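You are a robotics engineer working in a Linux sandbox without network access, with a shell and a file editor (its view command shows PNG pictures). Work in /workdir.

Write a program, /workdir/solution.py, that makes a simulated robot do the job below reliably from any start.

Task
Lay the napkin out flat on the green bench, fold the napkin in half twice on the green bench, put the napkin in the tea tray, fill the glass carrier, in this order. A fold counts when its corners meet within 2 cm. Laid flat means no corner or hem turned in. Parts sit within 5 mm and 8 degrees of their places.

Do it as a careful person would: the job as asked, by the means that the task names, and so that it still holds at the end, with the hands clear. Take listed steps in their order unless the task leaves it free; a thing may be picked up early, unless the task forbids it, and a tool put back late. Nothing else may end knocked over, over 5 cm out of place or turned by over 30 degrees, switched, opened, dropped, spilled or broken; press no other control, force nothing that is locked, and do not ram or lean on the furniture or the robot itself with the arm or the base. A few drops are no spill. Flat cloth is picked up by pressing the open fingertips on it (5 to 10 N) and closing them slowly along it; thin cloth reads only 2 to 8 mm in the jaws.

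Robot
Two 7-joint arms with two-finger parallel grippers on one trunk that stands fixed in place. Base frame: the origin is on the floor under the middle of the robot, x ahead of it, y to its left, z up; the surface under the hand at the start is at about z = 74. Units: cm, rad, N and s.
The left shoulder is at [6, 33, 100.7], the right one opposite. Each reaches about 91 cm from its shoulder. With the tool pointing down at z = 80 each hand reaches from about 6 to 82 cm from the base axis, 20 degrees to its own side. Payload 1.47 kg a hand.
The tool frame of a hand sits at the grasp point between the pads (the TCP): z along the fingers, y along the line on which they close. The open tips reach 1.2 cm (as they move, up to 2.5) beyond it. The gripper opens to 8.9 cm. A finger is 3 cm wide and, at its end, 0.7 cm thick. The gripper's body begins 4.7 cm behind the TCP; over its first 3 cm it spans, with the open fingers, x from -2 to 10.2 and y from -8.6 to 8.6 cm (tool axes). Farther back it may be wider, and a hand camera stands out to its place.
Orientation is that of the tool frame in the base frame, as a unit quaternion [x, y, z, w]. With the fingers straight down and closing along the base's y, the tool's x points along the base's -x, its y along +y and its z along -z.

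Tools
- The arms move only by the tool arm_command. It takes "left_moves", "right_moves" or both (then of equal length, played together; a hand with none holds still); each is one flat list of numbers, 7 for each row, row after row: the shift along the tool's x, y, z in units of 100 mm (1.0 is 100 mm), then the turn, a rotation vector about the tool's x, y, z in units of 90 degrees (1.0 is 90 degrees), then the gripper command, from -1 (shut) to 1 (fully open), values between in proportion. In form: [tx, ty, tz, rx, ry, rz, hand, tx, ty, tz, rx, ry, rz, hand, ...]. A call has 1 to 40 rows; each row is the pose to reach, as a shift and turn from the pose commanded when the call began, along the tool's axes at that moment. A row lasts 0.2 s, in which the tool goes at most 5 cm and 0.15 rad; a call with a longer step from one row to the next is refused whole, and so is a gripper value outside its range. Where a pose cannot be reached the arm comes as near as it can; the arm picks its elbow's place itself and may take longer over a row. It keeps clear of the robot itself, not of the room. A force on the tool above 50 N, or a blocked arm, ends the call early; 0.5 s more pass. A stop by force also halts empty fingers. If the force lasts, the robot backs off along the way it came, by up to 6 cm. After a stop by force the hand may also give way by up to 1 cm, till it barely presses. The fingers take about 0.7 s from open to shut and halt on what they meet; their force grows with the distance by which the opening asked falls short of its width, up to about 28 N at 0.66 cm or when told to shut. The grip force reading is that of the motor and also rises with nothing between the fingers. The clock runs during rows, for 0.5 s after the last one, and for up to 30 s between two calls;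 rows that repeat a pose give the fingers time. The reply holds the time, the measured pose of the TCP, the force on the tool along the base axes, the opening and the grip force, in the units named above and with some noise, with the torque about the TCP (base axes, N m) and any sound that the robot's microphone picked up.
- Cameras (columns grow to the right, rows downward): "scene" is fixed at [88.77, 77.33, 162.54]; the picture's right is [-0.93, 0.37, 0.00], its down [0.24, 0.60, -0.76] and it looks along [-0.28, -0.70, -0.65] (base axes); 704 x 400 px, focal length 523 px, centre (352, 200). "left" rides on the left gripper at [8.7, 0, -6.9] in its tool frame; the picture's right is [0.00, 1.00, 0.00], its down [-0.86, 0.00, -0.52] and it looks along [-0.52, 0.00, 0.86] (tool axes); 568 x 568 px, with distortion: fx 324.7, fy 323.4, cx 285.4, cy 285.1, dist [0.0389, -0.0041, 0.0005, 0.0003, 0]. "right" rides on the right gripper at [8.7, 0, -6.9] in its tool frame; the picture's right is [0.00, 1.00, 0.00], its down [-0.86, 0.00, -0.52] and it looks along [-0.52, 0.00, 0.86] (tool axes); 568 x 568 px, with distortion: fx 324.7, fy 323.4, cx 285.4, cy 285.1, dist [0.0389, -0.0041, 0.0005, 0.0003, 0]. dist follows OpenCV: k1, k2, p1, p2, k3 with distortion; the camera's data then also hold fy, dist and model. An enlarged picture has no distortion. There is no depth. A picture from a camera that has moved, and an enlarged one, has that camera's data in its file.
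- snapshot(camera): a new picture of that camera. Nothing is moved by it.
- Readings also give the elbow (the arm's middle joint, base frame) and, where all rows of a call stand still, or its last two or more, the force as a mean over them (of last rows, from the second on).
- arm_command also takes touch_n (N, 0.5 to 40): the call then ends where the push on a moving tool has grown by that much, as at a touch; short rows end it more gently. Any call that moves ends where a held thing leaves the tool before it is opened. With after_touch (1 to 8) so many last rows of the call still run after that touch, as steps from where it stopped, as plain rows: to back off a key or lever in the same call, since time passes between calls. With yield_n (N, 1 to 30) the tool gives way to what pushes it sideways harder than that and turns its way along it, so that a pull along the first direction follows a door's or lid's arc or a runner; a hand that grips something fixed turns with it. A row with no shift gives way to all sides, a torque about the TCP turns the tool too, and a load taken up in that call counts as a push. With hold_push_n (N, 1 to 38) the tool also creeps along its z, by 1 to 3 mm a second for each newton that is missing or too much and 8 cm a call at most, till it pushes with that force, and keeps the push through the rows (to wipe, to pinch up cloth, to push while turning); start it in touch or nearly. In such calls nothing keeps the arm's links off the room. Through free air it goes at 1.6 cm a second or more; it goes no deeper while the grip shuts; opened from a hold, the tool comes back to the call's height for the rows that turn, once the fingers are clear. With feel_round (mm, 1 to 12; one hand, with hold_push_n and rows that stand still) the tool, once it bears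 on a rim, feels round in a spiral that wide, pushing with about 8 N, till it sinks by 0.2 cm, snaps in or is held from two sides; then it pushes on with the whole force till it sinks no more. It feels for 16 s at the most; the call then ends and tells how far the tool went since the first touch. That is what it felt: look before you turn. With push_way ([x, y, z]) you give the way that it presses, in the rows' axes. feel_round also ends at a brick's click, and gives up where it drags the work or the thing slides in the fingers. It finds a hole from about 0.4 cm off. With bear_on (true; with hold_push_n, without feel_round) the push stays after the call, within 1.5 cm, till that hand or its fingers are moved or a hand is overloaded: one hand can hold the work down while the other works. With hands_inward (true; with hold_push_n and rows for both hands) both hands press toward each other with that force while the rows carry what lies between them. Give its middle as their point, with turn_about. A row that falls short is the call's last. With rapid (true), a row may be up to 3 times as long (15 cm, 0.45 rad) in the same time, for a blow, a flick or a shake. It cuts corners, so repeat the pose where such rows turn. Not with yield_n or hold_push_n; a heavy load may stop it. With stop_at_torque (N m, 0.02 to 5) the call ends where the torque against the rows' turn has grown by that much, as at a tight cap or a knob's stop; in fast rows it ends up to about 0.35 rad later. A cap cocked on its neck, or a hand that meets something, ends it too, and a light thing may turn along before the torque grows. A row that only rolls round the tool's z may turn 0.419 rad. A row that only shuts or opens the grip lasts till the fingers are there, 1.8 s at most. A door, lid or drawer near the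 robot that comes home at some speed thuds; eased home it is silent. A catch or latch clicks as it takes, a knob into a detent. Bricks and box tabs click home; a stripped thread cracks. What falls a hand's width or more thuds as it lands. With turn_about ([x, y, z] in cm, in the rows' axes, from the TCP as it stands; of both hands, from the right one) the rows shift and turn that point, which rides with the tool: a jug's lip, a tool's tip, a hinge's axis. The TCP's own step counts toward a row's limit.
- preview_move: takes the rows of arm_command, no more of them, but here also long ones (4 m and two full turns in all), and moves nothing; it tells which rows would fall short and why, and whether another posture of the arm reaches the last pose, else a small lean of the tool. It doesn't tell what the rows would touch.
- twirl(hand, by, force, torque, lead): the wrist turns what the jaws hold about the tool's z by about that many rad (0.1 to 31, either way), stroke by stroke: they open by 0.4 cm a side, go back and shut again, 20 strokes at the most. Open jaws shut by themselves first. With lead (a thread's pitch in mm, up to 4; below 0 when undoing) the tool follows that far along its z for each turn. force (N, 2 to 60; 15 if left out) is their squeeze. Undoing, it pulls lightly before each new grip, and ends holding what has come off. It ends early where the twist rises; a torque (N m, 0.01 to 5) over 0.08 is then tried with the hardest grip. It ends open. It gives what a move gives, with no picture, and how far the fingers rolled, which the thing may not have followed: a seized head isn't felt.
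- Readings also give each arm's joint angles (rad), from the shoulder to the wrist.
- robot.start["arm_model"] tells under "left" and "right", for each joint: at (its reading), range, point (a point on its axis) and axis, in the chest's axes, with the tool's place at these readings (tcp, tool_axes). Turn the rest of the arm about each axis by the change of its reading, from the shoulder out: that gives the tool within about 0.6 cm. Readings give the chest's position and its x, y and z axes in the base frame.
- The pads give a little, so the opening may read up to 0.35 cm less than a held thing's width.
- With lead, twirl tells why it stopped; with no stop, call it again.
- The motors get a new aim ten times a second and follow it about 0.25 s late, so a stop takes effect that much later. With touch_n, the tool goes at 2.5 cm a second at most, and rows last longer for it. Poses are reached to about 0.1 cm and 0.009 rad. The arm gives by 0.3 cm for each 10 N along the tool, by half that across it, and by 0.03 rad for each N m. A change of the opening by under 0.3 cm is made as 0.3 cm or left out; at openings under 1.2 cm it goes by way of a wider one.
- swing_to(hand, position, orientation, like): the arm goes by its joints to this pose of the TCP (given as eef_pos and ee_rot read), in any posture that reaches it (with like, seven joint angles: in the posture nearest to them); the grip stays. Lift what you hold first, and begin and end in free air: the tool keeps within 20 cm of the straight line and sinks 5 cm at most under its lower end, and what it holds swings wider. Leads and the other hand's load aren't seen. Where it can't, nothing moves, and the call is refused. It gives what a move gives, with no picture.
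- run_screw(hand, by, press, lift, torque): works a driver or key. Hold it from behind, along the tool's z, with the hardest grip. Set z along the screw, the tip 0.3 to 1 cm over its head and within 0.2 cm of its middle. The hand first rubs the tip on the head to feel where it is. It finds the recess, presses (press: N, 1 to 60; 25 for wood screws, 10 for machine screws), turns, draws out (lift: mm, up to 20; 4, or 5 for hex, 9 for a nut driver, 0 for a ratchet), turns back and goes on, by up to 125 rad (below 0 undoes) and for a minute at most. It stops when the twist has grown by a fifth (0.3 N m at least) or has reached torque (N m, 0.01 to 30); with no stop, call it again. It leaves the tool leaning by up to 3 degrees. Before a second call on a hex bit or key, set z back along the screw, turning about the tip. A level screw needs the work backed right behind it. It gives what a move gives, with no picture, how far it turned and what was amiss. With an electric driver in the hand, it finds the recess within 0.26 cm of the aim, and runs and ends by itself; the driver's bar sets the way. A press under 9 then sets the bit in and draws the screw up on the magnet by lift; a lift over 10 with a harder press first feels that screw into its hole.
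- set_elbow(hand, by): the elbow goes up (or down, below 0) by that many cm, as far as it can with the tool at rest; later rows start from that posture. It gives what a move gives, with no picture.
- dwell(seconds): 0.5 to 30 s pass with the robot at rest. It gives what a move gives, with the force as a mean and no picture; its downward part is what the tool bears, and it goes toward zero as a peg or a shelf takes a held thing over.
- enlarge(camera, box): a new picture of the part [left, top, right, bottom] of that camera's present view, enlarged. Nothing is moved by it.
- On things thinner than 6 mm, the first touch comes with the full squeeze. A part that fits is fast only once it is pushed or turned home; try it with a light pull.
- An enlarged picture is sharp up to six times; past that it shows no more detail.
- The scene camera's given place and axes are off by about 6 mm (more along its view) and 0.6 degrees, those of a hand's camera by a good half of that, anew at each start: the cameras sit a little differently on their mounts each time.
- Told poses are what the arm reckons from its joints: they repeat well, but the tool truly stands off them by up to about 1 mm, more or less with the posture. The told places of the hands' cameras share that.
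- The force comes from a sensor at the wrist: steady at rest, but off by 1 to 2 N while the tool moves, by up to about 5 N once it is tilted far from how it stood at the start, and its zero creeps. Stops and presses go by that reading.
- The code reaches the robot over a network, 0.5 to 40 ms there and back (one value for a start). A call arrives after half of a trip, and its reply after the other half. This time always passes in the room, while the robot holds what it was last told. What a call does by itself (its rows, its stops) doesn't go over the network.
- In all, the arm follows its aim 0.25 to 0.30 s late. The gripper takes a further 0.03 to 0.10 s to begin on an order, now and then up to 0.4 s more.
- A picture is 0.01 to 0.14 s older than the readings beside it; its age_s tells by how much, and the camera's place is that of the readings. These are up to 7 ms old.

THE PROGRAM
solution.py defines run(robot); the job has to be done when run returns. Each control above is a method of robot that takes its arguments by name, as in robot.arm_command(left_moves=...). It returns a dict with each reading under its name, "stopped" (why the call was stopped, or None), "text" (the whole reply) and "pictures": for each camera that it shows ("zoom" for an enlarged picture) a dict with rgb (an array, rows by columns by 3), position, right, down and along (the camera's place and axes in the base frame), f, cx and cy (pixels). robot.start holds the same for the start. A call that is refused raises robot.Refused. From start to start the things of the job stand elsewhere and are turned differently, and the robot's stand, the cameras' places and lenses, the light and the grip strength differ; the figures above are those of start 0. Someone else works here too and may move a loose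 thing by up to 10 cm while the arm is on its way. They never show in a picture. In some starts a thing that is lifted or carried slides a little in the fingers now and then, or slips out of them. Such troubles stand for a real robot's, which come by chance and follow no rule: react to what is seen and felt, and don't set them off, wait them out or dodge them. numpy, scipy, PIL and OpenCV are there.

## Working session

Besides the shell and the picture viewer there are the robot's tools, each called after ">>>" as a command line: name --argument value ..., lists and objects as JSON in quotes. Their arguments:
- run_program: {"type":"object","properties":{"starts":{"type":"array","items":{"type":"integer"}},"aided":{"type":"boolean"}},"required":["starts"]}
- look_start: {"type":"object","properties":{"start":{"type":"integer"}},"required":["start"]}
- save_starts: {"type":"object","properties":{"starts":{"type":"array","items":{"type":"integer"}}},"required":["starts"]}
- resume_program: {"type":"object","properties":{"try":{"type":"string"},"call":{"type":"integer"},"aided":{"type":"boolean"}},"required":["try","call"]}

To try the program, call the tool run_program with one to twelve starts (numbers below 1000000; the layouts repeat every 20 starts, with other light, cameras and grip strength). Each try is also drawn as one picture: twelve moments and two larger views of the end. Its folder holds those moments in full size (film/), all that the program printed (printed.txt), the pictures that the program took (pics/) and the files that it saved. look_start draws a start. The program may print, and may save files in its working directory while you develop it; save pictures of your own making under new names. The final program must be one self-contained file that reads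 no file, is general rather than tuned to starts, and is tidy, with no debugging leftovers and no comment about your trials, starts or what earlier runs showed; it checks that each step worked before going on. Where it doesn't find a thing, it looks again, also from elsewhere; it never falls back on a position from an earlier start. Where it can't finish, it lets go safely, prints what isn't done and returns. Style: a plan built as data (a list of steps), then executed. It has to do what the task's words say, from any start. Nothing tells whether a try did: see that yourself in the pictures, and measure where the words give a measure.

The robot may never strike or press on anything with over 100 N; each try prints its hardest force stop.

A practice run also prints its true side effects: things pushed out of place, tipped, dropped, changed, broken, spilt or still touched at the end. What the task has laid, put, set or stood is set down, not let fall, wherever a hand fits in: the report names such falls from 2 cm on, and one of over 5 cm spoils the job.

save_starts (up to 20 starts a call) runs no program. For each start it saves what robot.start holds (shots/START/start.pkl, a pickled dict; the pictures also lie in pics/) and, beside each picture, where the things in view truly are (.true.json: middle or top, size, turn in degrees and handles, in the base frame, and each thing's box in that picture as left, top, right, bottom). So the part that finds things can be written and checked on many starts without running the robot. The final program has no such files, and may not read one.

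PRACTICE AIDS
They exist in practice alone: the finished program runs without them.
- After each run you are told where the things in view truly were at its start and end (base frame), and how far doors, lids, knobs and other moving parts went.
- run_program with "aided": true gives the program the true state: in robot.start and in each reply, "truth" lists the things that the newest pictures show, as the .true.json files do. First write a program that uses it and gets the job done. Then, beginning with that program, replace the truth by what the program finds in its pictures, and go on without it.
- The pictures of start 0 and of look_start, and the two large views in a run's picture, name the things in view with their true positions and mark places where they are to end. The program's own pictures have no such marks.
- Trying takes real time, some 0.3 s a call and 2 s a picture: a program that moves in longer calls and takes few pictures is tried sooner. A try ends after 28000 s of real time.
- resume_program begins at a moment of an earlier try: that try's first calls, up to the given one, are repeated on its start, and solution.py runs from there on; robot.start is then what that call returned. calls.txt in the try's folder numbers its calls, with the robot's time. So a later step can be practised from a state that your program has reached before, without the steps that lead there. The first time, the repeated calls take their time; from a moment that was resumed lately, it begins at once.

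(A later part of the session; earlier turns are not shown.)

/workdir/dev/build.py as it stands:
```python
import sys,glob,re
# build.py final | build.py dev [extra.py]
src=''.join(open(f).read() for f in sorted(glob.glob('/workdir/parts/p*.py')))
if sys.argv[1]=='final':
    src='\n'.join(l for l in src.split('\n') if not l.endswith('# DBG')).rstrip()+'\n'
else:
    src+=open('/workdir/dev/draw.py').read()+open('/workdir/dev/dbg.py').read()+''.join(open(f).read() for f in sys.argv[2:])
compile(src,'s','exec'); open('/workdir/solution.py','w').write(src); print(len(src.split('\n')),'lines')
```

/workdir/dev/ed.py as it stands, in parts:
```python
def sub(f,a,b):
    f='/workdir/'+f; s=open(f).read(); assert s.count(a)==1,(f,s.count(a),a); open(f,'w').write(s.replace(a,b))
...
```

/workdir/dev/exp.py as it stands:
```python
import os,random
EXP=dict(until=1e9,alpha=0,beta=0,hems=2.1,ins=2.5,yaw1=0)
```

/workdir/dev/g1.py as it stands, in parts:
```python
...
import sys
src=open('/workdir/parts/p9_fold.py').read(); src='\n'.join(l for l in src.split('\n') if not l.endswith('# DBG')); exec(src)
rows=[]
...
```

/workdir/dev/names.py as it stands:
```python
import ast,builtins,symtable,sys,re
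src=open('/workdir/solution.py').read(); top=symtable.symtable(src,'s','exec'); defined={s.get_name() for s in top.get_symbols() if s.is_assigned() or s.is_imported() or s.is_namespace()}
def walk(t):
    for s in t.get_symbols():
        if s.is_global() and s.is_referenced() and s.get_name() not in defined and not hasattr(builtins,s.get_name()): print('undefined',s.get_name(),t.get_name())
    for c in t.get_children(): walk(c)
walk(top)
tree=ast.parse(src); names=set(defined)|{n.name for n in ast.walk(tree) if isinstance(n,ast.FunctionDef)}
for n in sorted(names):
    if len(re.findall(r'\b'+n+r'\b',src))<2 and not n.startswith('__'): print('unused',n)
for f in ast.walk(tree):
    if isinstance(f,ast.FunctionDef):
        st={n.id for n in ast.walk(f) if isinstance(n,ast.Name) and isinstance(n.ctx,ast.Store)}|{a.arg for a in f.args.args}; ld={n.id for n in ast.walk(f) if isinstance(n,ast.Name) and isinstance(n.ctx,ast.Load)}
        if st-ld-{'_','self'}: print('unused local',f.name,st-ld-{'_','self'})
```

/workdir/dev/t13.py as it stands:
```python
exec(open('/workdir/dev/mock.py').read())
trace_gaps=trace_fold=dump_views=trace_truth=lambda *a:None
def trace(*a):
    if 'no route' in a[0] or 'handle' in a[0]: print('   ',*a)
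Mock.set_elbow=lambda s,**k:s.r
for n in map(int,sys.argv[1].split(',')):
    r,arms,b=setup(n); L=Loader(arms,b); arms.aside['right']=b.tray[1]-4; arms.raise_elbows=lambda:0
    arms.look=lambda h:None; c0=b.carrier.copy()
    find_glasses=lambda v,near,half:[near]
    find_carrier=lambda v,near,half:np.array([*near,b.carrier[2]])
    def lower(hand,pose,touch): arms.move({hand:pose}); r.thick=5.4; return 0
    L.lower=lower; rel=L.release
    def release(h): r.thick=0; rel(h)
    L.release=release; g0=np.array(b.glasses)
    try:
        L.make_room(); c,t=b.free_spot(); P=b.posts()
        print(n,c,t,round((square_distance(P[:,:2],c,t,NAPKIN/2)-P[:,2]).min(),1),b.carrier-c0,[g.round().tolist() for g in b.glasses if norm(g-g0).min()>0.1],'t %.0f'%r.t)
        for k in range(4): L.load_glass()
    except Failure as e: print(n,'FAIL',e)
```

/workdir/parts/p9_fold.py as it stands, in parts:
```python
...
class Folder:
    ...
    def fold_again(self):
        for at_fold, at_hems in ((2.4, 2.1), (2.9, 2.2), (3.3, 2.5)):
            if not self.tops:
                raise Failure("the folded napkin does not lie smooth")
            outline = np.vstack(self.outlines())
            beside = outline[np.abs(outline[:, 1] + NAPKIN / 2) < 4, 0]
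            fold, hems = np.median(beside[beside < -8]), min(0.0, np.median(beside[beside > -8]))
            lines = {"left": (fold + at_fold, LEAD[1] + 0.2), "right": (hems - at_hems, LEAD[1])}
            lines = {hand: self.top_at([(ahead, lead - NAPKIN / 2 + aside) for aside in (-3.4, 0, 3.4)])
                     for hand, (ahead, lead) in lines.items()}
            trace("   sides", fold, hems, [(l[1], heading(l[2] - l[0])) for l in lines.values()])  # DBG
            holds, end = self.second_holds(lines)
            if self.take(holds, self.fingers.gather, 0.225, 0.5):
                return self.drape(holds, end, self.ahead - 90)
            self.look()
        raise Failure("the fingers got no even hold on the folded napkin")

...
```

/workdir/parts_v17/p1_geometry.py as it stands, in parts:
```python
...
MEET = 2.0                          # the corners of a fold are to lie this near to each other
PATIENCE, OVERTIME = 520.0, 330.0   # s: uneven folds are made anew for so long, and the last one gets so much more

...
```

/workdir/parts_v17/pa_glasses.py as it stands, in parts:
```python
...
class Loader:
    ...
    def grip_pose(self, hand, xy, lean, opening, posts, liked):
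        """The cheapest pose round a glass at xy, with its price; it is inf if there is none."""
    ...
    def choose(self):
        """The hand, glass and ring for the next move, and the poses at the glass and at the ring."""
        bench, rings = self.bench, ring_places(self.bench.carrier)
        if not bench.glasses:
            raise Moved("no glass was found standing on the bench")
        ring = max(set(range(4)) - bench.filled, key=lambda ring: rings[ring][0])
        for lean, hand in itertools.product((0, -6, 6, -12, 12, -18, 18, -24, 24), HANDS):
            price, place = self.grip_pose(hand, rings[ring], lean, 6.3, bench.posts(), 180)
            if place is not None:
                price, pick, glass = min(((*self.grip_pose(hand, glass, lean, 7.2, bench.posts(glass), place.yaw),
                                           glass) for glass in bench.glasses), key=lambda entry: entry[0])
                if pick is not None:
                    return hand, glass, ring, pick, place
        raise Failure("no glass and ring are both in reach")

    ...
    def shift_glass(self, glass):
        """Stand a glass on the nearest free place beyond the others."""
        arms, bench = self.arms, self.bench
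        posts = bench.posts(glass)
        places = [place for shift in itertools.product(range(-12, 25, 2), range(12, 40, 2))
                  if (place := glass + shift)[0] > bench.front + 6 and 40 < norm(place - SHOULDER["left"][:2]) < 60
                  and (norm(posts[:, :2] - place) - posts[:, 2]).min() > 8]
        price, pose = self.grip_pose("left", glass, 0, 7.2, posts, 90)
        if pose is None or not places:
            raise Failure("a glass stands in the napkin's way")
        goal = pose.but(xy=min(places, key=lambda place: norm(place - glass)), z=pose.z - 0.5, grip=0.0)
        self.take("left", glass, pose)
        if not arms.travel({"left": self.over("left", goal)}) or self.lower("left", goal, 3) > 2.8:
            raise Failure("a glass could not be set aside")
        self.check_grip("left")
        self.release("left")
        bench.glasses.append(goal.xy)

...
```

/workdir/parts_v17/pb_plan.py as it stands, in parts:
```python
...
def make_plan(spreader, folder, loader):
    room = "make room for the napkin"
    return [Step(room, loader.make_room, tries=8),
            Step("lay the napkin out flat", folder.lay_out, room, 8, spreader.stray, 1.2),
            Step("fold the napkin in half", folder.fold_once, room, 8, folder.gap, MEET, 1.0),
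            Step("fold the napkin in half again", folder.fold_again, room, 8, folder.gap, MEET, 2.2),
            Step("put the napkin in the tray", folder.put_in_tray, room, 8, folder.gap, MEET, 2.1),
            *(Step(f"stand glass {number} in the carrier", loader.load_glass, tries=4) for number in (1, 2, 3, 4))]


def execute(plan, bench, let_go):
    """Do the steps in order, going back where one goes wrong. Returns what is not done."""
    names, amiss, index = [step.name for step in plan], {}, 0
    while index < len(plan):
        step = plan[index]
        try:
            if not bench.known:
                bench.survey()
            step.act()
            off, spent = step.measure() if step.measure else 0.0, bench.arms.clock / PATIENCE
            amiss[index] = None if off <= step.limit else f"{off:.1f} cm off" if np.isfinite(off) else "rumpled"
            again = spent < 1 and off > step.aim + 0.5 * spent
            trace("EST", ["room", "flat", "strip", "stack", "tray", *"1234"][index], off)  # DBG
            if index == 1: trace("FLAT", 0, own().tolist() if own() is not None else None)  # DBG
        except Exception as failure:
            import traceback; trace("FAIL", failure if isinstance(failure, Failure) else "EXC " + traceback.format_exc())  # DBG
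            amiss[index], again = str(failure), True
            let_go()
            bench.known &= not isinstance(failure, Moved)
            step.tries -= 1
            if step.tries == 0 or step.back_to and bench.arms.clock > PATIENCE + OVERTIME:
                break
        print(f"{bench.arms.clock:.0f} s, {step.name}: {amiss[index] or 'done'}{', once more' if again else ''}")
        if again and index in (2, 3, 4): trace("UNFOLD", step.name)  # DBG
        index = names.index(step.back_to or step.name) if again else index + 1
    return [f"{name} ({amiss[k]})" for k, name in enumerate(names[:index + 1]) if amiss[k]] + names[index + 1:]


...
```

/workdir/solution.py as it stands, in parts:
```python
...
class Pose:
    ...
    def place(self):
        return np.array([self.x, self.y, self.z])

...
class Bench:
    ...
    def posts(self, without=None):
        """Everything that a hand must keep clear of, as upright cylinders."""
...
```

View /workdir/viz/a.jpg

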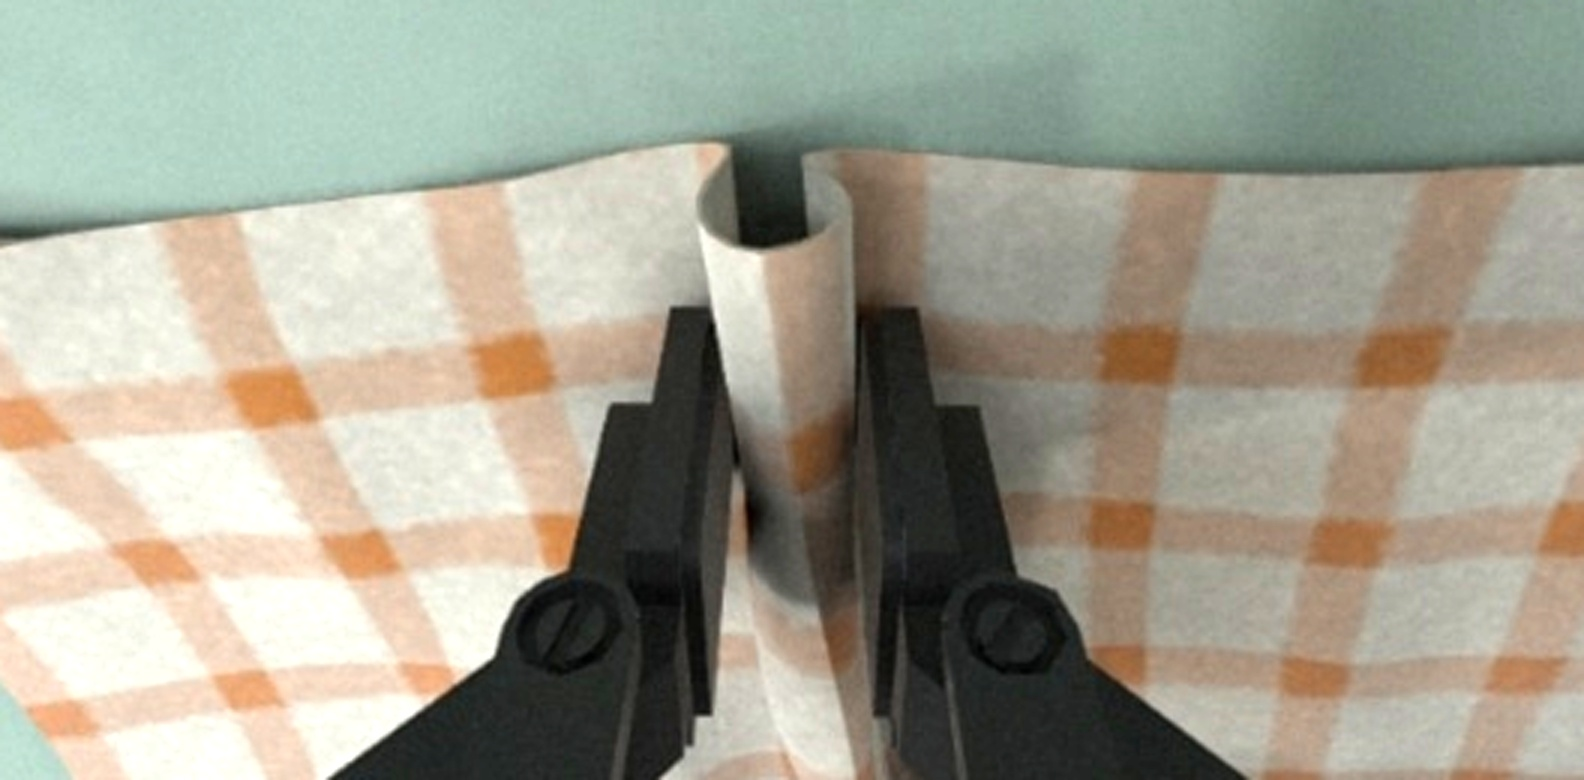

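```bash
cd /workdir; cat > /tmp/e3.py <<'E'
exec(open('/workdir/dev/ed.py').read())
sub('parts/p1_geometry.py','PATIENCE, OVERTIME = 520.0, 330.0','PATIENCE, OVERTIME = 580.0, 330.0')
f='parts/pb_plan.py'
sub(f,'MEET, 1.0)','MEET, 1.25)'); sub(f,'MEET, 2.2)','MEET, 2.75)'); sub(f,'MEET, 2.1)','MEET, 2.9)')
sub(f,'f"{off:.1f} cm off" if np.isfinite(off) else "rumpled"','f"some {off:.1f} cm off" if off < np.inf else "rumpled"')
sub('parts/p9_fold.py','self.fingers.gather, 0.225, 0.5)','self.fingers.gather, 0.225, 0.44)')
f='parts/pa_glasses.py'
sub(f,'price, place = self.grip_pose(hand, rings','_, place = self.grip_pose(hand, rings')
sub(f,'''price, pick, glass = min(((*self.grip_pose(hand, glass, lean, 7.2, bench.posts(glass), place.yaw),
                                           glass) for glass in bench.glasses), key=lambda entry: entry[0])''','''_, pick, glass = min(((*self.grip_pose(hand, glass, lean, 7.2, bench.posts(glass), place.yaw), glass)
                                      for glass in bench.glasses), key=lambda entry: entry[0])''')
sub(f,'price, pose = self.grip_pose("left", glass, 0','_, pose = self.grip_pose("left", glass, 0')
E
python3 /tmp/e3.py; python3 dev/build.py dev dev/exp.py; timeout 100 python3 dev/t13.py 2>&1 | tail -5 | cut -c1-200; python3 dev/build.py final; python3 dev/names.py; awk 'length>120' solution.py; grep -n "trace\|DBG\|EXP\|truth\|open(" solution.py; grep -n "#" solution.py | grep -i "start\|trial\|earlier\|run \|tried\|test" ; sed -n '/def survey/,/def take_stock/p' solution.py; grep -n "ASKEW =\|SLANT" solution.py; cp solution.py final_a.py; cp -r parts parts_v18
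```

```text
2316 lines
Traceback (most recent call last):
  File "/workdir/dev/t13.py", line 6, in <module>
    for n in map(int,sys.argv[1].split(',')):
                     ~~~~~~~~^^^
IndexError: list index out of range
2183 lines
1702:RUN = 23.0                          # length of the drag that lays a fold down
    def survey(self):
        """Find everything from several sides, and from that the errors of the hands' cameras."""
        scene = View(self.arms.robot.start["pictures"]["scene"])
        middle = np.array([50.0, -15.0])
        cloth = Cloth(Map(scene, middle, 45, BENCH + 2, cell=0.25))
        heap = cloth.centre if cloth.found else middle
        tray, carrier = find_tray(scene, middle, 70), find_carrier(scene, middle, 45)
        tray = heap - (0, 30) if tray is None else tray[:2]
        carrier = heap + (0, 30) if carrier is None else carrier[:2]
        self.napkin = heap if self.napkin is None else self.napkin
        self.arms.aside["right"] = tray[1] - 4
        beside = np.array([(self.front_in(scene, heap) + carrier[0]) / 2, carrier[1]])
        tour = [("left", beside, 36, 45), ("left", carrier, 24, 150), ("left", beside, 36, 260)]
        turns = self.handy_yaws("right", (70, 270))
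        tour += [("right", tray, 42, turns[0]), ("right", (tray + heap) / 2, 30, 180),
                 ("right", heap + (0, 6), 45, turns[1])]
        search = [("left", glass, 34, yaw) for yaw in (180, 100) for glass in self.glasses
                  if norm(glass - beside) > 14]
        search += [("left", np.array([x, y]), 45, 180) for x, y in ((33, 15), (33, 0), (50, 35), (58, 20), (58, 0))]
        search += [("right", np.array([x, y]), 45, 180) for x, y in ((45, -55), (58, -35), (45, -15))]
        views = []
        for count, (hand, centre, height, yaw) in enumerate(tour + search, 1):
            views.append((hand, self.view(hand, centre, height, [yaw, 180])))
            if count >= len(tour) and self.take_stock(views):
                self.known = True
                return
        if self.tray is None:
            raise Failure("the tray or the carrier was not found")
        self.known = True

    def take_stock(self, views):
1705:ASKEW = {"left": -4.0, "right": -2.0}               # turn of the jaws that offsets the weave's bulge
1706:SLANT = -2.2                                        # and their turn for the second fold
1834:            holds = {hand: self.fingers.pressing(hand, middle, heading(left - right) - 90 * SIDE[hand] + SLANT,
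```

```bash
cd /workdir; python3 dev/build.py dev dev/exp.py; timeout 60 python3 dev/t13.py 7 2>&1 | tail -5 | cut -c1-200; python3 dev/build.py final; cmp solution.py final_a.py; python3 -c "import solution"
```

```text
2316 lines
7 [ 48.75 -25.2 ] 0.0 2.6 [0. 0. 0.] [[44.0, 19.0], [52.0, 27.0]] t 24
2183 lines
```

>>> run_program --starts '[200,201,202,204,205,206,207,209,212,214,216,217]' --aided false

```text
start 200: the program ran to its end; ended at 799 s after 416 calls; force stops 0; side effects: none; picture: runs/096_start200/film.png
truly, at the start (base frame, cm): napkin middle [52.0, -20.0, 76.1], its own corners [[53.4, -18.5, 74.1], [42.5, -25.2, 74.6], [46.4, -17.5, 75.2], [53.2, -22.6, 78.9]], 17% lying open; green bench top [69.8, -19.8, 74.0], turned -90.0 degrees; tea tray top [52.7, -52.9, 74.4], turned -117.0 degrees; glass carrier middle [59.7, 10.3, 80.7], turned -94.0 degrees; chai glass middle [37.0, 4.2, 78.0], turned -87.0 degrees; chai glass middle [38.1, 15.0, 78.0], turned -108.0 degrees; chai glass middle [46.2, 1.4, 78.0], turned -57.0 degrees; chai glass middle [46.2, 10.1, 78.0], turned -86.0 degrees
truly, at the end (base frame, cm): napkin middle [51.9, -54.2, 74.9], its own corners [[63.9, -50.0, 75.1], [63.0, -51.7, 74.8], [62.6, -51.9, 74.5], [60.9, -51.0, 74.5]], 27% lying open; green bench top [69.8, -19.8, 74.0], turned -90.0 degrees; tea tray top [52.7, -52.9, 74.4], turned -117.0 degrees; glass carrier middle [59.7, 10.2, 80.7], turned -94.0 degrees; chai glass middle [55.8, 6.8, 78.4], turned -90.0 degrees; chai glass middle [63.5, 13.6, 78.4], turned -109.0 degrees; chai glass middle [63.2, 6.2, 78.4], turned -56.0 degrees; chai glass middle [56.1, 14.1, 78.4], turned -89.0 degrees; tea tray middle [52.7,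 -52.9, 75.1], turned -117.0 degrees
110 s, make room for the napkin: done
563 s, lay the napkin out flat: done
609 s, fold the napkin in half: done
644 s, fold the napkin in half again: some 4.3 cm off
674 s, put the napkin in the tray: some 4.4 cm off
709 s, stand glass 1 in the carrier: done
737 s, stand glass 2 in the carrier: done
768 s, stand glass 3 in the carrier: done
796 s, stand glass 4 in the carrier: done
Not done: fold the napkin in half again (some 4.3 cm off); put the napkin in the tray (some 4.4 cm off)

start 201: the program ran to its end; ended at 783 s after 401 calls; force stops 0; side effects: none; picture: runs/096_start201/film.png
truly, at the start (base frame, cm): napkin middle [52.0, -15.0, 76.1], its own corners [[53.4, -13.5, 74.1], [42.5, -20.2, 74.6], [46.4, -12.5, 75.2], [53.2, -17.6, 78.9]], 17% lying open; green bench top [69.8, -14.8, 74.0], turned -90.0 degrees; tea tray top [53.5, -45.5, 74.4], turned -85.0 degrees; glass carrier middle [61.2, 14.4, 80.7], turned -88.0 degrees; chai glass middle [36.7, 6.4, 78.0], turned -109.0 degrees; chai glass middle [37.9, 19.6, 78.0], turned -96.0 degrees; chai glass middle [45.9, 8.9, 78.0], turned -102.0 degrees; chai glass middle [48.3, 19.3, 78.0], turned -81.0 degrees; tea tray middle [53.5, -45.5, 75.1], turned -85.0 degrees
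truly, at the end (base frame, cm): napkin middle [53.8, -46.3, 74.8], its own corners [[61.9, -37.1, 74.6], [60.3, -37.3, 74.5], [60.4, -37.4, 74.5], [60.8, -38.4, 74.9]], 27% lying open; green bench top [69.8, -14.8, 74.0], turned -90.0 degrees; tea tray top [53.4, -45.7, 74.4], turned -85.0 degrees; glass carrier middle [61.2, 14.4, 80.7], turned -88.0 degrees; chai glass middle [64.7, 18.0, 78.4], turned -107.0 degrees; chai glass middle [65.1, 10.7, 78.4], turned -94.0 degrees; chai glass middle [57.4, 17.8, 78.4], turned -101.0 degrees; chai glass middle [57.8, 10.4, 78.4], turned -79.0 degrees; tea tray middle [53.4, -45.7, 75.1], turned -85.0 degrees
108 s, make room for the napkin: done
196 s, lay the napkin out flat: done
243 s, fold the napkin in half: done
276 s, fold the napkin in half again: some 2.9 cm off
347 s, put the napkin in the tray: some 4.0 cm off, once more
347 s, make room for the napkin: done
555 s, lay the napkin out flat: done
592 s, fold the napkin in half: done
632 s, fold the napkin in half again: some 4.6 cm off
660 s, put the napkin in the tray: some 4.8 cm off
691 s, stand glass 1 in the carrier: done
720 s, stand glass 2 in the carrier: done
750 s, stand glass 3 in the carrier: done
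779 s, stand glass 4 in the carrier: done
Not done: fold the napkin in half again (some 4.6 cm off); put the napkin in the tray (some 4.8 cm off)

start 202: the program ran to its end; ended at 590 s after 304 calls; force stops 0; side effects: none; picture: runs/096_start202/film.png
truly, at the start (base frame, cm): napkin middle [47.0, -15.0, 76.1], its own corners [[48.4, -13.5, 74.1], [37.5, -20.2, 74.6], [41.4, -12.5, 75.2], [48.2, -17.6, 78.9]], 17% lying open; green bench top [64.8, -14.8, 74.0], turned -90.0 degrees; tea tray top [45.1, -46.6, 74.4], turned -67.0 degrees; glass carrier middle [56.8, 14.6, 80.7], turned -85.0 degrees; chai glass middle [32.3, 6.2, 78.0], turned -96.0 degrees; chai glass middle [34.0, 17.1, 78.0], turned -95.0 degrees; chai glass middle [43.5, 7.2, 78.0], turned -101.0 degrees; chai glass middle [43.8, 18.7, 78.0], turned -74.0 degrees; tea tray middle [45.1, -46.6, 75.1], turned -67.0 degrees
truly, at the end (base frame, cm): napkin middle [45.6, -46.9, 74.8], its own corners [[50.2, -35.8, 75.1], [48.9, -36.4, 74.5], [51.6, -38.5, 74.5], [50.6, -36.9, 74.6]], 27% lying open; green bench top [64.8, -14.8, 74.0], turned -90.0 degrees; tea tray top [45.1, -46.6, 74.4], turned -67.0 degrees; glass carrier middle [56.8, 14.6, 80.7], turned -85.0 degrees; chai glass middle [60.1, 18.4, 78.4], turned -88.0 degrees; chai glass middle [60.5, 11.3, 78.4], turned -99.0 degrees; chai glass middle [52.9, 18.0, 78.4], turned -87.0 degrees; chai glass middle [53.5, 10.7, 78.4], turned -72.0 degrees; tea tray middle [45.1, -46.6, 75.1], turned -67.0 degrees
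88 s, make room for the napkin: a glass slipped from the fingers, once more
142 s, make room for the napkin: done
229 s, lay the napkin out flat: done
265 s, fold the napkin in half: done
299 s, fold the napkin in half again: some 3.0 cm off
348 s, put the napkin in the tray: some 2.4 cm off
366 s, stand glass 1 in the carrier: a glass slipped from the fingers, once more
443 s, stand glass 1 in the carrier: done
476 s, stand glass 2 in the carrier: done
504 s, stand glass 3 in the carrier: done
521 s, stand glass 4 in the carrier: a glass slipped from the fingers, once more
588 s, stand glass 4 in the carrier: done
Not done: fold the napkin in half again (some 3.0 cm off); put the napkin in the tray (some 2.4 cm off)

start 204: the program ran to its end; ended at 1116 s after 571 calls; force stops 0; side effects: none; picture: runs/096_start204/film.png
truly, at the start (base frame, cm): napkin middle [47.0, -25.0, 76.1], its own corners [[48.4, -23.5, 74.1], [37.5, -30.2, 74.6], [41.4, -22.5, 75.2], [48.2, -27.6, 78.9]], 17% lying open; green bench top [64.8, -24.8, 74.0], turned -90.0 degrees; tea tray top [48.7, -57.6, 74.4], turned -96.0 degrees; glass carrier middle [56.2, 4.8, 80.7], turned -124.0 degrees; chai glass middle [30.8, -2.5, 78.0], turned -102.0 degrees; chai glass middle [33.7, 9.2, 78.0], turned -56.0 degrees; chai glass middle [40.4, 0.6, 78.0], turned -94.0 degrees; chai glass middle [42.4, 9.8, 78.0], turned -95.0 degrees; tea tray middle [48.7, -57.6, 75.1], turned -96.0 degrees
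truly, at the end (base frame, cm): napkin middle [48.8, -58.7, 75.0], its own corners [[58.3, -52.2, 75.9], [57.4, -51.8, 74.6], [56.9, -51.6, 74.6], [56.2, -52.9, 74.9]], 25% lying open; green bench top [64.8, -24.8, 74.0], turned -90.0 degrees; tea tray top [48.7, -57.6, 74.4], turned -96.0 degrees; glass carrier middle [56.2, 4.8, 80.7], turned -124.0 degrees; chai glass middle [57.1, -0.4, 78.4], turned -102.0 degrees; chai glass middle [61.3, 5.9, 78.4], turned -53.0 degrees; chai glass middle [54.4, 30.3, 76.4], turned -155.0 degrees; chai glass middle [55.3, 9.8, 78.4], turned -94.0 degrees; tea tray middle [48.7, -57.6, 75.1], turned -96.0 degrees
94 s, make room for the napkin: the hand did not get round the glass, once more
96 s, make room for the napkin: a glass is no longer where it stood, once more
186 s, make room for the napkin: done
623 s, lay the napkin out flat: done
685 s, fold the napkin in half: done
718 s, fold the napkin in half again: done
769 s, put the napkin in the tray: some 2.6 cm off
800 s, stand glass 1 in the carrier: done
832 s, stand glass 2 in the carrier: done
862 s, stand glass 3 in the carrier: done
878 s, stand glass 4 in the carrier: a glass slipped from the fingers, once more
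955 s, stand glass 4 in the carrier: a glass slipped from the fingers, once more
1024 s, stand glass 4 in the carrier: no glass was found standing on the bench, once more
Not done: put the napkin in the tray (some 2.6 cm off); stand glass 4 in the carrier (no glass was found standing on the bench)

start 205: the program ran to its end; ended at 887 s after 475 calls; force stops 0; side effects: none; picture: runs/096_start205/film.png
truly, at the start (base frame, cm): napkin middle [47.0, -15.0, 76.1], its own corners [[48.4, -13.5, 74.1], [37.5, -20.2, 74.6], [41.4, -12.5, 75.2], [48.2, -17.6, 78.9]], 17% lying open; green bench top [64.8, -14.8, 74.0], turned -90.0 degrees; tea tray top [47.3, -49.9, 74.4], turned -89.0 degrees; glass carrier middle [54.3, 12.6, 80.7], turned -93.0 degrees; chai glass middle [34.7, 9.8, 78.0], turned -86.0 degrees; chai glass middle [34.6, 17.8, 78.0], turned -95.0 degrees; chai glass middle [42.7, 9.9, 78.0], turned -94.0 degrees; chai glass middle [42.1, 19.0, 78.0], turned -93.0 degrees; tea tray middle [47.3, -49.9, 75.1], turned -89.0 degrees
truly, at the end (base frame, cm): napkin middle [47.3, -50.4, 74.7], its own corners [[55.9, -42.4, 75.4], [54.5, -42.1, 74.5], [55.4, -42.6, 74.5], [52.5, -45.7, 75.3]], 27% lying open; green bench top [64.8, -14.8, 74.0], turned -90.0 degrees; tea tray top [47.3, -49.9, 74.4], turned -89.0 degrees; glass carrier middle [54.3, 12.5, 80.7], turned -92.0 degrees; chai glass middle [50.9, 16.3, 78.4], turned -86.0 degrees; chai glass middle [58.2, 16.0, 78.4], turned -96.0 degrees; chai glass middle [50.4, 9.2, 78.4], turned -91.0 degrees; chai glass middle [57.9, 8.6, 78.4], turned -92.0 degrees; tea tray middle [47.3, -49.9, 75.1], turned -89.0 degrees
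112 s, make room for the napkin: done
292 s, lay the napkin out flat: done
355 s, fold the napkin in half: some 2.7 cm off, once more
355 s, make room for the napkin: done
666 s, lay the napkin out flat: some 1.8 cm off
701 s, fold the napkin in half: done
735 s, fold the napkin in half again: done
764 s, put the napkin in the tray: some 3.9 cm off
796 s, stand glass 1 in the carrier: done
825 s, stand glass 2 in the carrier: done
853 s, stand glass 3 in the carrier: done
884 s, stand glass 4 in the carrier: done
Not done: lay the napkin out flat (some 1.8 cm off); put the napkin in the tray (some 3.9 cm off)

start 206: the program ran to its end; ended at 927 s after 486 calls; force stops 0; side effects: none; picture: runs/096_start206/film.png
truly, at the start (base frame, cm): napkin middle [52.0, -30.0, 76.1], its own corners [[53.4, -28.5, 74.1], [42.5, -35.2, 74.6], [46.4, -27.5, 75.2], [53.2, -32.6, 78.9]], 17% lying open; green bench top [69.8, -29.8, 74.0], turned -90.0 degrees; tea tray top [49.8, -63.3, 74.4], turned -68.0 degrees; glass carrier middle [60.7, -3.4, 80.7], turned -80.0 degrees; chai glass middle [38.9, -6.8, 78.0], turned -82.0 degrees; chai glass middle [37.1, 1.6, 78.0], turned -79.0 degrees; chai glass middle [47.6, -5.1, 78.0], turned -92.0 degrees; chai glass middle [47.8, 4.2, 78.0], turned -98.0 degrees; tea tray middle [49.8, -63.3, 75.1], turned -68.0 degrees
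truly, at the end (base frame, cm): napkin middle [50.3, -63.3, 75.0], its own corners [[57.3, -52.0, 74.8], [57.2, -52.7, 74.7], [53.9, -54.5, 75.0], [52.7, -54.8, 75.1]], 28% lying open; green bench top [69.8, -29.8, 74.0], turned -90.0 degrees; tea tray top [49.8, -63.3, 74.4], turned -68.0 degrees; glass carrier middle [60.7, -1.4, 80.7], turned -79.0 degrees; chai glass middle [63.6, 2.8, 78.4], turned -78.0 degrees; chai glass middle [65.0, -4.2, 78.4], turned -78.0 degrees; chai glass middle [56.3, 1.6, 78.4], turned -95.0 degrees; chai glass middle [57.8, -5.8, 78.4], turned -99.0 degrees; tea tray middle [49.8, -63.3, 75.1], turned -68.0 degrees
101 s, make room for the napkin: done
411 s, lay the napkin out flat: done
446 s, fold the napkin in half: the napkin does not lie smooth, once more
446 s, make room for the napkin: done
469 s, lay the napkin out flat: done
508 s, fold the napkin in half: some 4.3 cm off, once more
508 s, make room for the napkin: done
643 s, lay the napkin out flat: done
682 s, fold the napkin in half: done
724 s, fold the napkin in half again: some 4.3 cm off
794 s, put the napkin in the tray: some 4.9 cm off
828 s, stand glass 1 in the carrier: done
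864 s, stand glass 2 in the carrier: done
893 s, stand glass 3 in the carrier: done
924 s, stand glass 4 in the carrier: done
Not done: fold the napkin in half again (some 4.3 cm off); put the napkin in the tray (some 4.9 cm off)

start 207: the program ran to its end; ended at 970 s after 504 calls; force stops 0; side effects: none; picture: runs/096_start207/film.png
truly, at the start (base frame, cm): napkin middle [42.0, -30.0, 76.1], its own corners [[43.4, -28.5, 74.1], [32.5, -35.2, 74.6], [36.4, -27.5, 75.2], [43.2, -32.6, 78.9]], 17% lying open; green bench top [59.8, -29.8, 74.0], turned -90.0 degrees; tea tray top [42.1, -59.7, 74.4], turned -106.0 degrees; glass carrier middle [49.5, 2.2, 80.7], turned -99.0 degrees; chai glass middle [27.9, -7.4, 78.0], turned -107.0 degrees; chai glass middle [27.3, 3.4, 78.0], turned -85.0 degrees; chai glass middle [36.2, -7.2, 78.0], turned -96.0 degrees; chai glass middle [35.8, 3.1, 78.0], turned -87.0 degrees; tea tray middle [42.1, -59.7, 75.1], turned -106.0 degrees
truly, at the end (base frame, cm): napkin middle [41.6, -60.1, 75.1], its own corners [[51.6, -54.8, 74.7], [50.5, -55.0, 74.6], [50.3, -55.1, 74.5], [49.1, -56.9, 75.2]], 24% lying open; green bench top [59.8, -29.8, 74.0], turned -90.0 degrees; tea tray top [42.2, -60.1, 74.4], turned -105.0 degrees; glass carrier middle [49.5, 2.2, 80.7], turned -99.0 degrees; chai glass middle [45.3, -0.9, 78.4], turned -110.0 degrees; chai glass middle [53.8, 5.3, 78.4], turned -90.0 degrees; chai glass middle [52.5, -2.0, 78.4], turned -91.0 degrees; chai glass middle [46.5, 6.5, 78.4], turned -87.0 degrees; tea tray middle [42.2, -60.1, 75.1], turned -105.0 degrees
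40 s, make room for the napkin: the glass was not gripped, once more
41 s, make room for the napkin: a glass is no longer where it stood, once more
127 s, make room for the napkin: done
314 s, lay the napkin out flat: done
353 s, fold the napkin in half: done
386 s, fold the napkin in half again: some 2.6 cm off
436 s, put the napkin in the tray: some 15.6 cm off, once more
436 s, make room for the napkin: done
641 s, lay the napkin out flat: some 1.3 cm off
683 s, fold the napkin in half: done
717 s, fold the napkin in half again: done
788 s, put the napkin in the tray: some 31.3 cm off
808 s, stand glass 1 in the carrier: a glass slipped from the fingers, once more
879 s, stand glass 1 in the carrier: done
910 s, stand glass 2 in the carrier: done
939 s, stand glass 3 in the carrier: done
968 s, stand glass 4 in the carrier: done
Not done: lay the napkin out flat (some 1.3 cm off); put the napkin in the tray (some 31.3 cm off)

start 209: the program ran to its end; ended at 1111 s after 593 calls; force stops 0; side effects: none; picture: runs/096_start209/film.png
truly, at the start (base frame, cm): napkin middle [42.0, -25.0, 76.1], its own corners [[43.4, -23.5, 74.1], [32.5, -30.2, 74.6], [36.4, -22.5, 75.2], [43.2, -27.6, 78.9]], 17% lying open; green bench top [59.8, -24.8, 74.0], turned -90.0 degrees; tea tray top [42.1, -54.4, 74.4], turned -89.0 degrees; glass carrier middle [51.4, 2.5, 80.7], turned -54.0 degrees; chai glass middle [25.8, -1.6, 78.0], turned -100.0 degrees; chai glass middle [29.4, 10.1, 78.0], turned -112.0 degrees; chai glass middle [36.7, 0.2, 78.0], turned -89.0 degrees; chai glass middle [37.6, 7.6, 78.0], turned -95.0 degrees; tea tray middle [42.1, -54.4, 75.1], turned -89.0 degrees
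truly, at the end (base frame, cm): napkin middle [42.0, -55.2, 74.8], its own corners [[52.1, -46.8, 74.9], [48.3, -45.3, 75.2], [48.8, -47.4, 74.5], [48.9, -49.0, 75.0]], 29% lying open; green bench top [59.8, -24.8, 74.0], turned -90.0 degrees; tea tray top [42.2, -54.9, 74.4], turned -88.0 degrees; glass carrier middle [51.4, 5.1, 80.7], turned -54.0 degrees; chai glass middle [46.3, 5.8, 78.4], turned -101.0 degrees; chai glass middle [56.6, 4.2, 78.4], turned -109.0 degrees; chai glass middle [50.6, -0.1, 78.4], turned -90.0 degrees; chai glass middle [52.2, 10.1, 78.4], turned -94.0 degrees; tea tray middle [42.2, -54.9, 75.1], turned -88.0 degrees
99 s, make room for the napkin: done
178 s, lay the napkin out flat: done
251 s, fold the napkin in half: done
289 s, fold the napkin in half again: some 4.7 cm off, once more
289 s, make room for the napkin: done
548 s, lay the napkin out flat: done
581 s, fold the napkin in half: the napkin does not lie smooth, once more
581 s, make room for the napkin: done
605 s, lay the napkin out flat: done
674 s, fold the napkin in half: done
752 s, fold the napkin in half again: the fingers got no even hold on the folded napkin, once more
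752 s, make room for the napkin: done
819 s, lay the napkin out flat: done
895 s, fold the napkin in half: some 2.1 cm off
936 s, fold the napkin in half again: some 4.5 cm off
987 s, put the napkin in the tray: some 4.7 cm off
1020 s, stand glass 1 in the carrier: done
1048 s, stand glass 2 in the carrier: done
1078 s, stand glass 3 in the carrier: done
1108 s, stand glass 4 in the carrier: done
Not done: fold the napkin in half (some 2.1 cm off); fold the napkin in half again (some 4.5 cm off); put the napkin in the tray (some 4.7 cm off)

start 212: the program ran to its end; ended at 950 s after 490 calls; force stops 0; side effects: none; picture: runs/096_start212/film.png
truly, at the start (base frame, cm): napkin middle [52.0, -15.0, 76.1], its own corners [[53.4, -13.5, 74.1], [42.5, -20.2, 74.6], [46.4, -12.5, 75.2], [53.2, -17.6, 78.9]], 17% lying open; green bench top [69.8, -14.8, 74.0], turned -90.0 degrees; tea tray top [55.2, -47.4, 74.4], turned -76.0 degrees; glass carrier middle [60.9, 11.6, 80.7], turned -62.0 degrees; chai glass middle [39.7, 8.3, 78.0], turned -87.0 degrees; chai glass middle [36.4, 20.5, 78.0], turned -66.0 degrees; chai glass middle [47.0, 9.2, 78.0], turned -87.0 degrees; chai glass middle [47.0, 20.0, 78.0], turned -84.0 degrees; tea tray middle [55.2, -47.4, 75.1], turned -76.0 degrees
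truly, at the end (base frame, cm): napkin middle [56.1, -47.8, 75.0], its own corners [[61.7, -37.1, 75.0], [62.1, -39.2, 74.7], [62.4, -39.0, 74.6], [61.9, -38.9, 75.0]], 26% lying open; green bench top [69.8, -14.8, 74.0], turned -90.0 degrees; tea tray top [55.2, -47.4, 74.4], turned -76.0 degrees; glass carrier middle [61.2, 13.6, 80.7], turned -61.0 degrees; chai glass middle [56.1, 15.0, 78.4], turned -82.0 degrees; chai glass middle [66.1, 12.2, 78.4], turned -71.0 degrees; chai glass middle [62.5, 18.6, 78.4], turned -93.0 degrees; chai glass middle [59.6, 8.6, 78.4], turned -85.0 degrees; tea tray middle [55.2, -47.4, 75.1], turned -76.0 degrees
126 s, make room for the napkin: done
243 s, lay the napkin out flat: done
284 s, fold the napkin in half: done
345 s, fold the napkin in half again: some 3.2 cm off, once more
345 s, make room for the napkin: done
715 s, lay the napkin out flat: done
757 s, fold the napkin in half: done
790 s, fold the napkin in half again: some 2.5 cm off
823 s, put the napkin in the tray: some 2.2 cm off
857 s, stand glass 1 in the carrier: done
888 s, stand glass 2 in the carrier: done
919 s, stand glass 3 in the carrier: done
947 s, stand glass 4 in the carrier: done
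Not done: fold the napkin in half again (some 2.5 cm off); put the napkin in the tray (some 2.2 cm off)

start 214: the program ran to its end; ended at 906 s after 466 calls; force stops 0; side effects: none; picture: runs/096_start214/film.png
truly, at the start (base frame, cm): napkin middle [42.0, -30.0, 76.1], its own corners [[43.4, -28.6, 74.1], [32.5, -35.2, 74.6], [36.4, -27.6, 75.2], [43.2, -32.6, 78.9]], 17% lying open; green bench top [59.8, -29.8, 74.0], turned -90.0 degrees; tea tray top [43.7, -59.8, 74.4], turned -76.0 degrees; glass carrier middle [52.4, -0.7, 80.7], turned -105.0 degrees; chai glass middle [29.4, -7.1, 78.0], turned -82.0 degrees; chai glass middle [30.0, 5.5, 78.0], turned -89.0 degrees; chai glass middle [37.0, -5.5, 78.0], turned -87.0 degrees; chai glass middle [39.3, 4.5, 78.0], turned -74.0 degrees; tea tray middle [43.7, -59.8, 75.1], turned -76.0 degrees
truly, at the end (base frame, cm): napkin middle [44.4, -58.5, 75.4], its own corners [[53.4, -52.4, 74.7], [53.1, -52.5, 74.5], [53.9, -54.3, 74.5], [50.5, -52.1, 75.6]], 21% lying open; green bench top [59.8, -29.8, 74.0], turned -90.0 degrees; tea tray top [43.7, -59.8, 74.4], turned -76.0 degrees; glass carrier middle [52.3, -0.8, 80.7], turned -105.0 degrees; chai glass middle [54.8, -5.4, 78.4], turned -78.0 degrees; chai glass middle [56.8, 1.7, 78.4], turned -94.0 degrees; chai glass middle [49.5, 3.6, 78.4], turned -91.0 degrees; chai glass middle [47.7, -3.6, 78.4], turned -71.0 degrees; tea tray middle [43.7, -59.8, 75.1], turned -76.0 degrees
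80 s, make room for the napkin: done
206 s, lay the napkin out flat: done
286 s, fold the napkin in half: done
330 s, fold the napkin in half again: some 3.2 cm off, once more
330 s, make room for the napkin: done
601 s, lay the napkin out flat: done
673 s, fold the napkin in half: done
711 s, fold the napkin in half again: some 2.3 cm off
779 s, put the napkin in the tray: rumpled
812 s, stand glass 1 in the carrier: done
844 s, stand glass 2 in the carrier: done
872 s, stand glass 3 in the carrier: done
903 s, stand glass 4 in the carrier: done
Not done: fold the napkin in half again (some 2.3 cm off); put the napkin in the tray (rumpled)

start 216: the program ran to its end; ended at 917 s after 495 calls; force stops 0; side effects: none; picture: runs/096_start216/film.png
truly, at the start (base frame, cm): napkin middle [52.0, -15.0, 76.1], its own corners [[53.4, -13.5, 74.1], [42.5, -20.2, 74.6], [46.4, -12.5, 75.2], [53.2, -17.6, 78.9]], 17% lying open; green bench top [69.8, -14.8, 74.0], turned -90.0 degrees; tea tray top [55.4, -45.1, 74.4], turned -99.0 degrees; glass carrier middle [61.9, 11.5, 80.7], turned -93.0 degrees; chai glass middle [37.0, 8.6, 78.0], turned -109.0 degrees; chai glass middle [38.1, 18.2, 78.0], turned -80.0 degrees; chai glass middle [48.5, 8.9, 78.0], turned -88.0 degrees; chai glass middle [46.4, 18.3, 78.0], turned -89.0 degrees; tea tray middle [55.4, -45.1, 75.1], turned -99.0 degrees
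truly, at the end (base frame, cm): napkin middle [46.0, -20.5, 74.8], its own corners [[51.0, -31.6, 75.8], [45.3, -27.1, 74.9], [56.6, -15.7, 74.3], [49.5, -30.2, 75.5]], 26% lying open; green bench top [69.8, -14.8, 74.0], turned -90.0 degrees; tea tray top [55.2, -45.6, 74.4], turned -100.0 degrees; glass carrier middle [61.9, 11.5, 80.7], turned -93.0 degrees; chai glass middle [49.0, 28.5, 78.0], turned -110.0 degrees; chai glass middle [38.1, 18.2, 78.0], turned -80.0 degrees; chai glass middle [60.4, 27.0, 78.0], turned -88.0 degrees; chai glass middle [46.4, 18.3, 78.0], turned -89.0 degrees; tea tray middle [55.2, -45.6, 75.1], turned -100.0 degrees
115 s, make room for the napkin: done
640 s, lay the napkin out flat: some 1.8 cm off
677 s, fold the napkin in half: the napkin does not lie smooth, once more
677 s, make room for the napkin: done
706 s, lay the napkin out flat: some 1.9 cm off
742 s, fold the napkin in half: done
777 s, fold the napkin in half again: some 3.9 cm off
846 s, put the napkin in the tray: the napkin hangs over the tray's rim, once more
846 s, make room for the napkin: done
Not done: lay the napkin out flat (the napkin did not come to lie flat); fold the napkin in half; fold the napkin in half again; put the napkin in the tray; stand glass 1 in the carrier; stand glass 2 in the carrier; stand glass 3 in the carrier; stand glass 4 in the carrier

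start 217: the program ran to its end; ended at 747 s after 378 calls; force stops 0; side effects: none; picture: runs/096_start217/film.png
truly, at the start (base frame, cm): napkin middle [47.0, -15.0, 76.1], its own corners [[48.4, -13.5, 74.1], [37.5, -20.2, 74.6], [41.4, -12.5, 75.2], [48.2, -17.6, 78.9]], 17% lying open; green bench top [64.8, -14.8, 74.0], turned -90.0 degrees; tea tray top [47.5, -45.7, 74.4], turned -113.0 degrees; glass carrier middle [53.5, 11.9, 80.7], turned -92.0 degrees; chai glass middle [32.0, 8.5, 78.0], turned -93.0 degrees; chai glass middle [31.6, 19.5, 78.0], turned -90.0 degrees; chai glass middle [40.4, 7.6, 78.0], turned -89.0 degrees; chai glass middle [41.7, 19.9, 78.0], turned -86.0 degrees; tea tray middle [47.5, -45.7, 75.1], turned -113.0 degrees
truly, at the end (base frame, cm): napkin middle [47.6, -46.1, 75.1], its own corners [[59.0, -42.2, 74.5], [57.8, -44.7, 74.5], [57.6, -47.3, 74.5], [57.7, -43.2, 74.6]], 25% lying open; green bench top [64.8, -14.8, 74.0], turned -90.0 degrees; tea tray top [47.5, -45.7, 74.4], turned -113.0 degrees; glass carrier middle [63.3, 13.0, 80.7], turned -95.0 degrees; chai glass middle [60.0, 17.1, 78.4], turned -93.0 degrees; chai glass middle [67.2, 16.2, 78.4], turned -90.0 degrees; chai glass middle [59.2, 9.5, 78.4], turned -98.0 degrees; chai glass middle [66.5, 9.0, 78.4], turned -88.0 degrees; tea tray middle [47.5, -45.7, 75.1], turned -113.0 degrees
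155 s, make room for the napkin: done
301 s, lay the napkin out flat: done
368 s, fold the napkin in half: done, once more
368 s, make room for the napkin: done
440 s, lay the napkin out flat: done
513 s, fold the napkin in half: done
546 s, fold the napkin in half again: some 2.8 cm off
619 s, put the napkin in the tray: some 7.2 cm off
654 s, stand glass 1 in the carrier: done
682 s, stand glass 2 in the carrier: done
712 s, stand glass 3 in the carrier: done
744 s, stand glass 4 in the carrier: done
Not done: fold the napkin in half again (some 2.8 cm off); put the napkin in the tray (some 7.2 cm off)
```

```bash
cd /workdir; cmp solution.py final_a.py && echo same; wc -l solution.py; ls runs | tail -15; grep -n -i "start [0-9]\|DBG\|trial\|earlier run" solution.py | head
```

```text
same
2182 solution.py
093_start178
094_start178
095_start178
096_start200
096_start201
096_start202
096_start204
096_start205
096_start206
096_start207
096_start209
096_start212
096_start214
096_start216
096_start217
```

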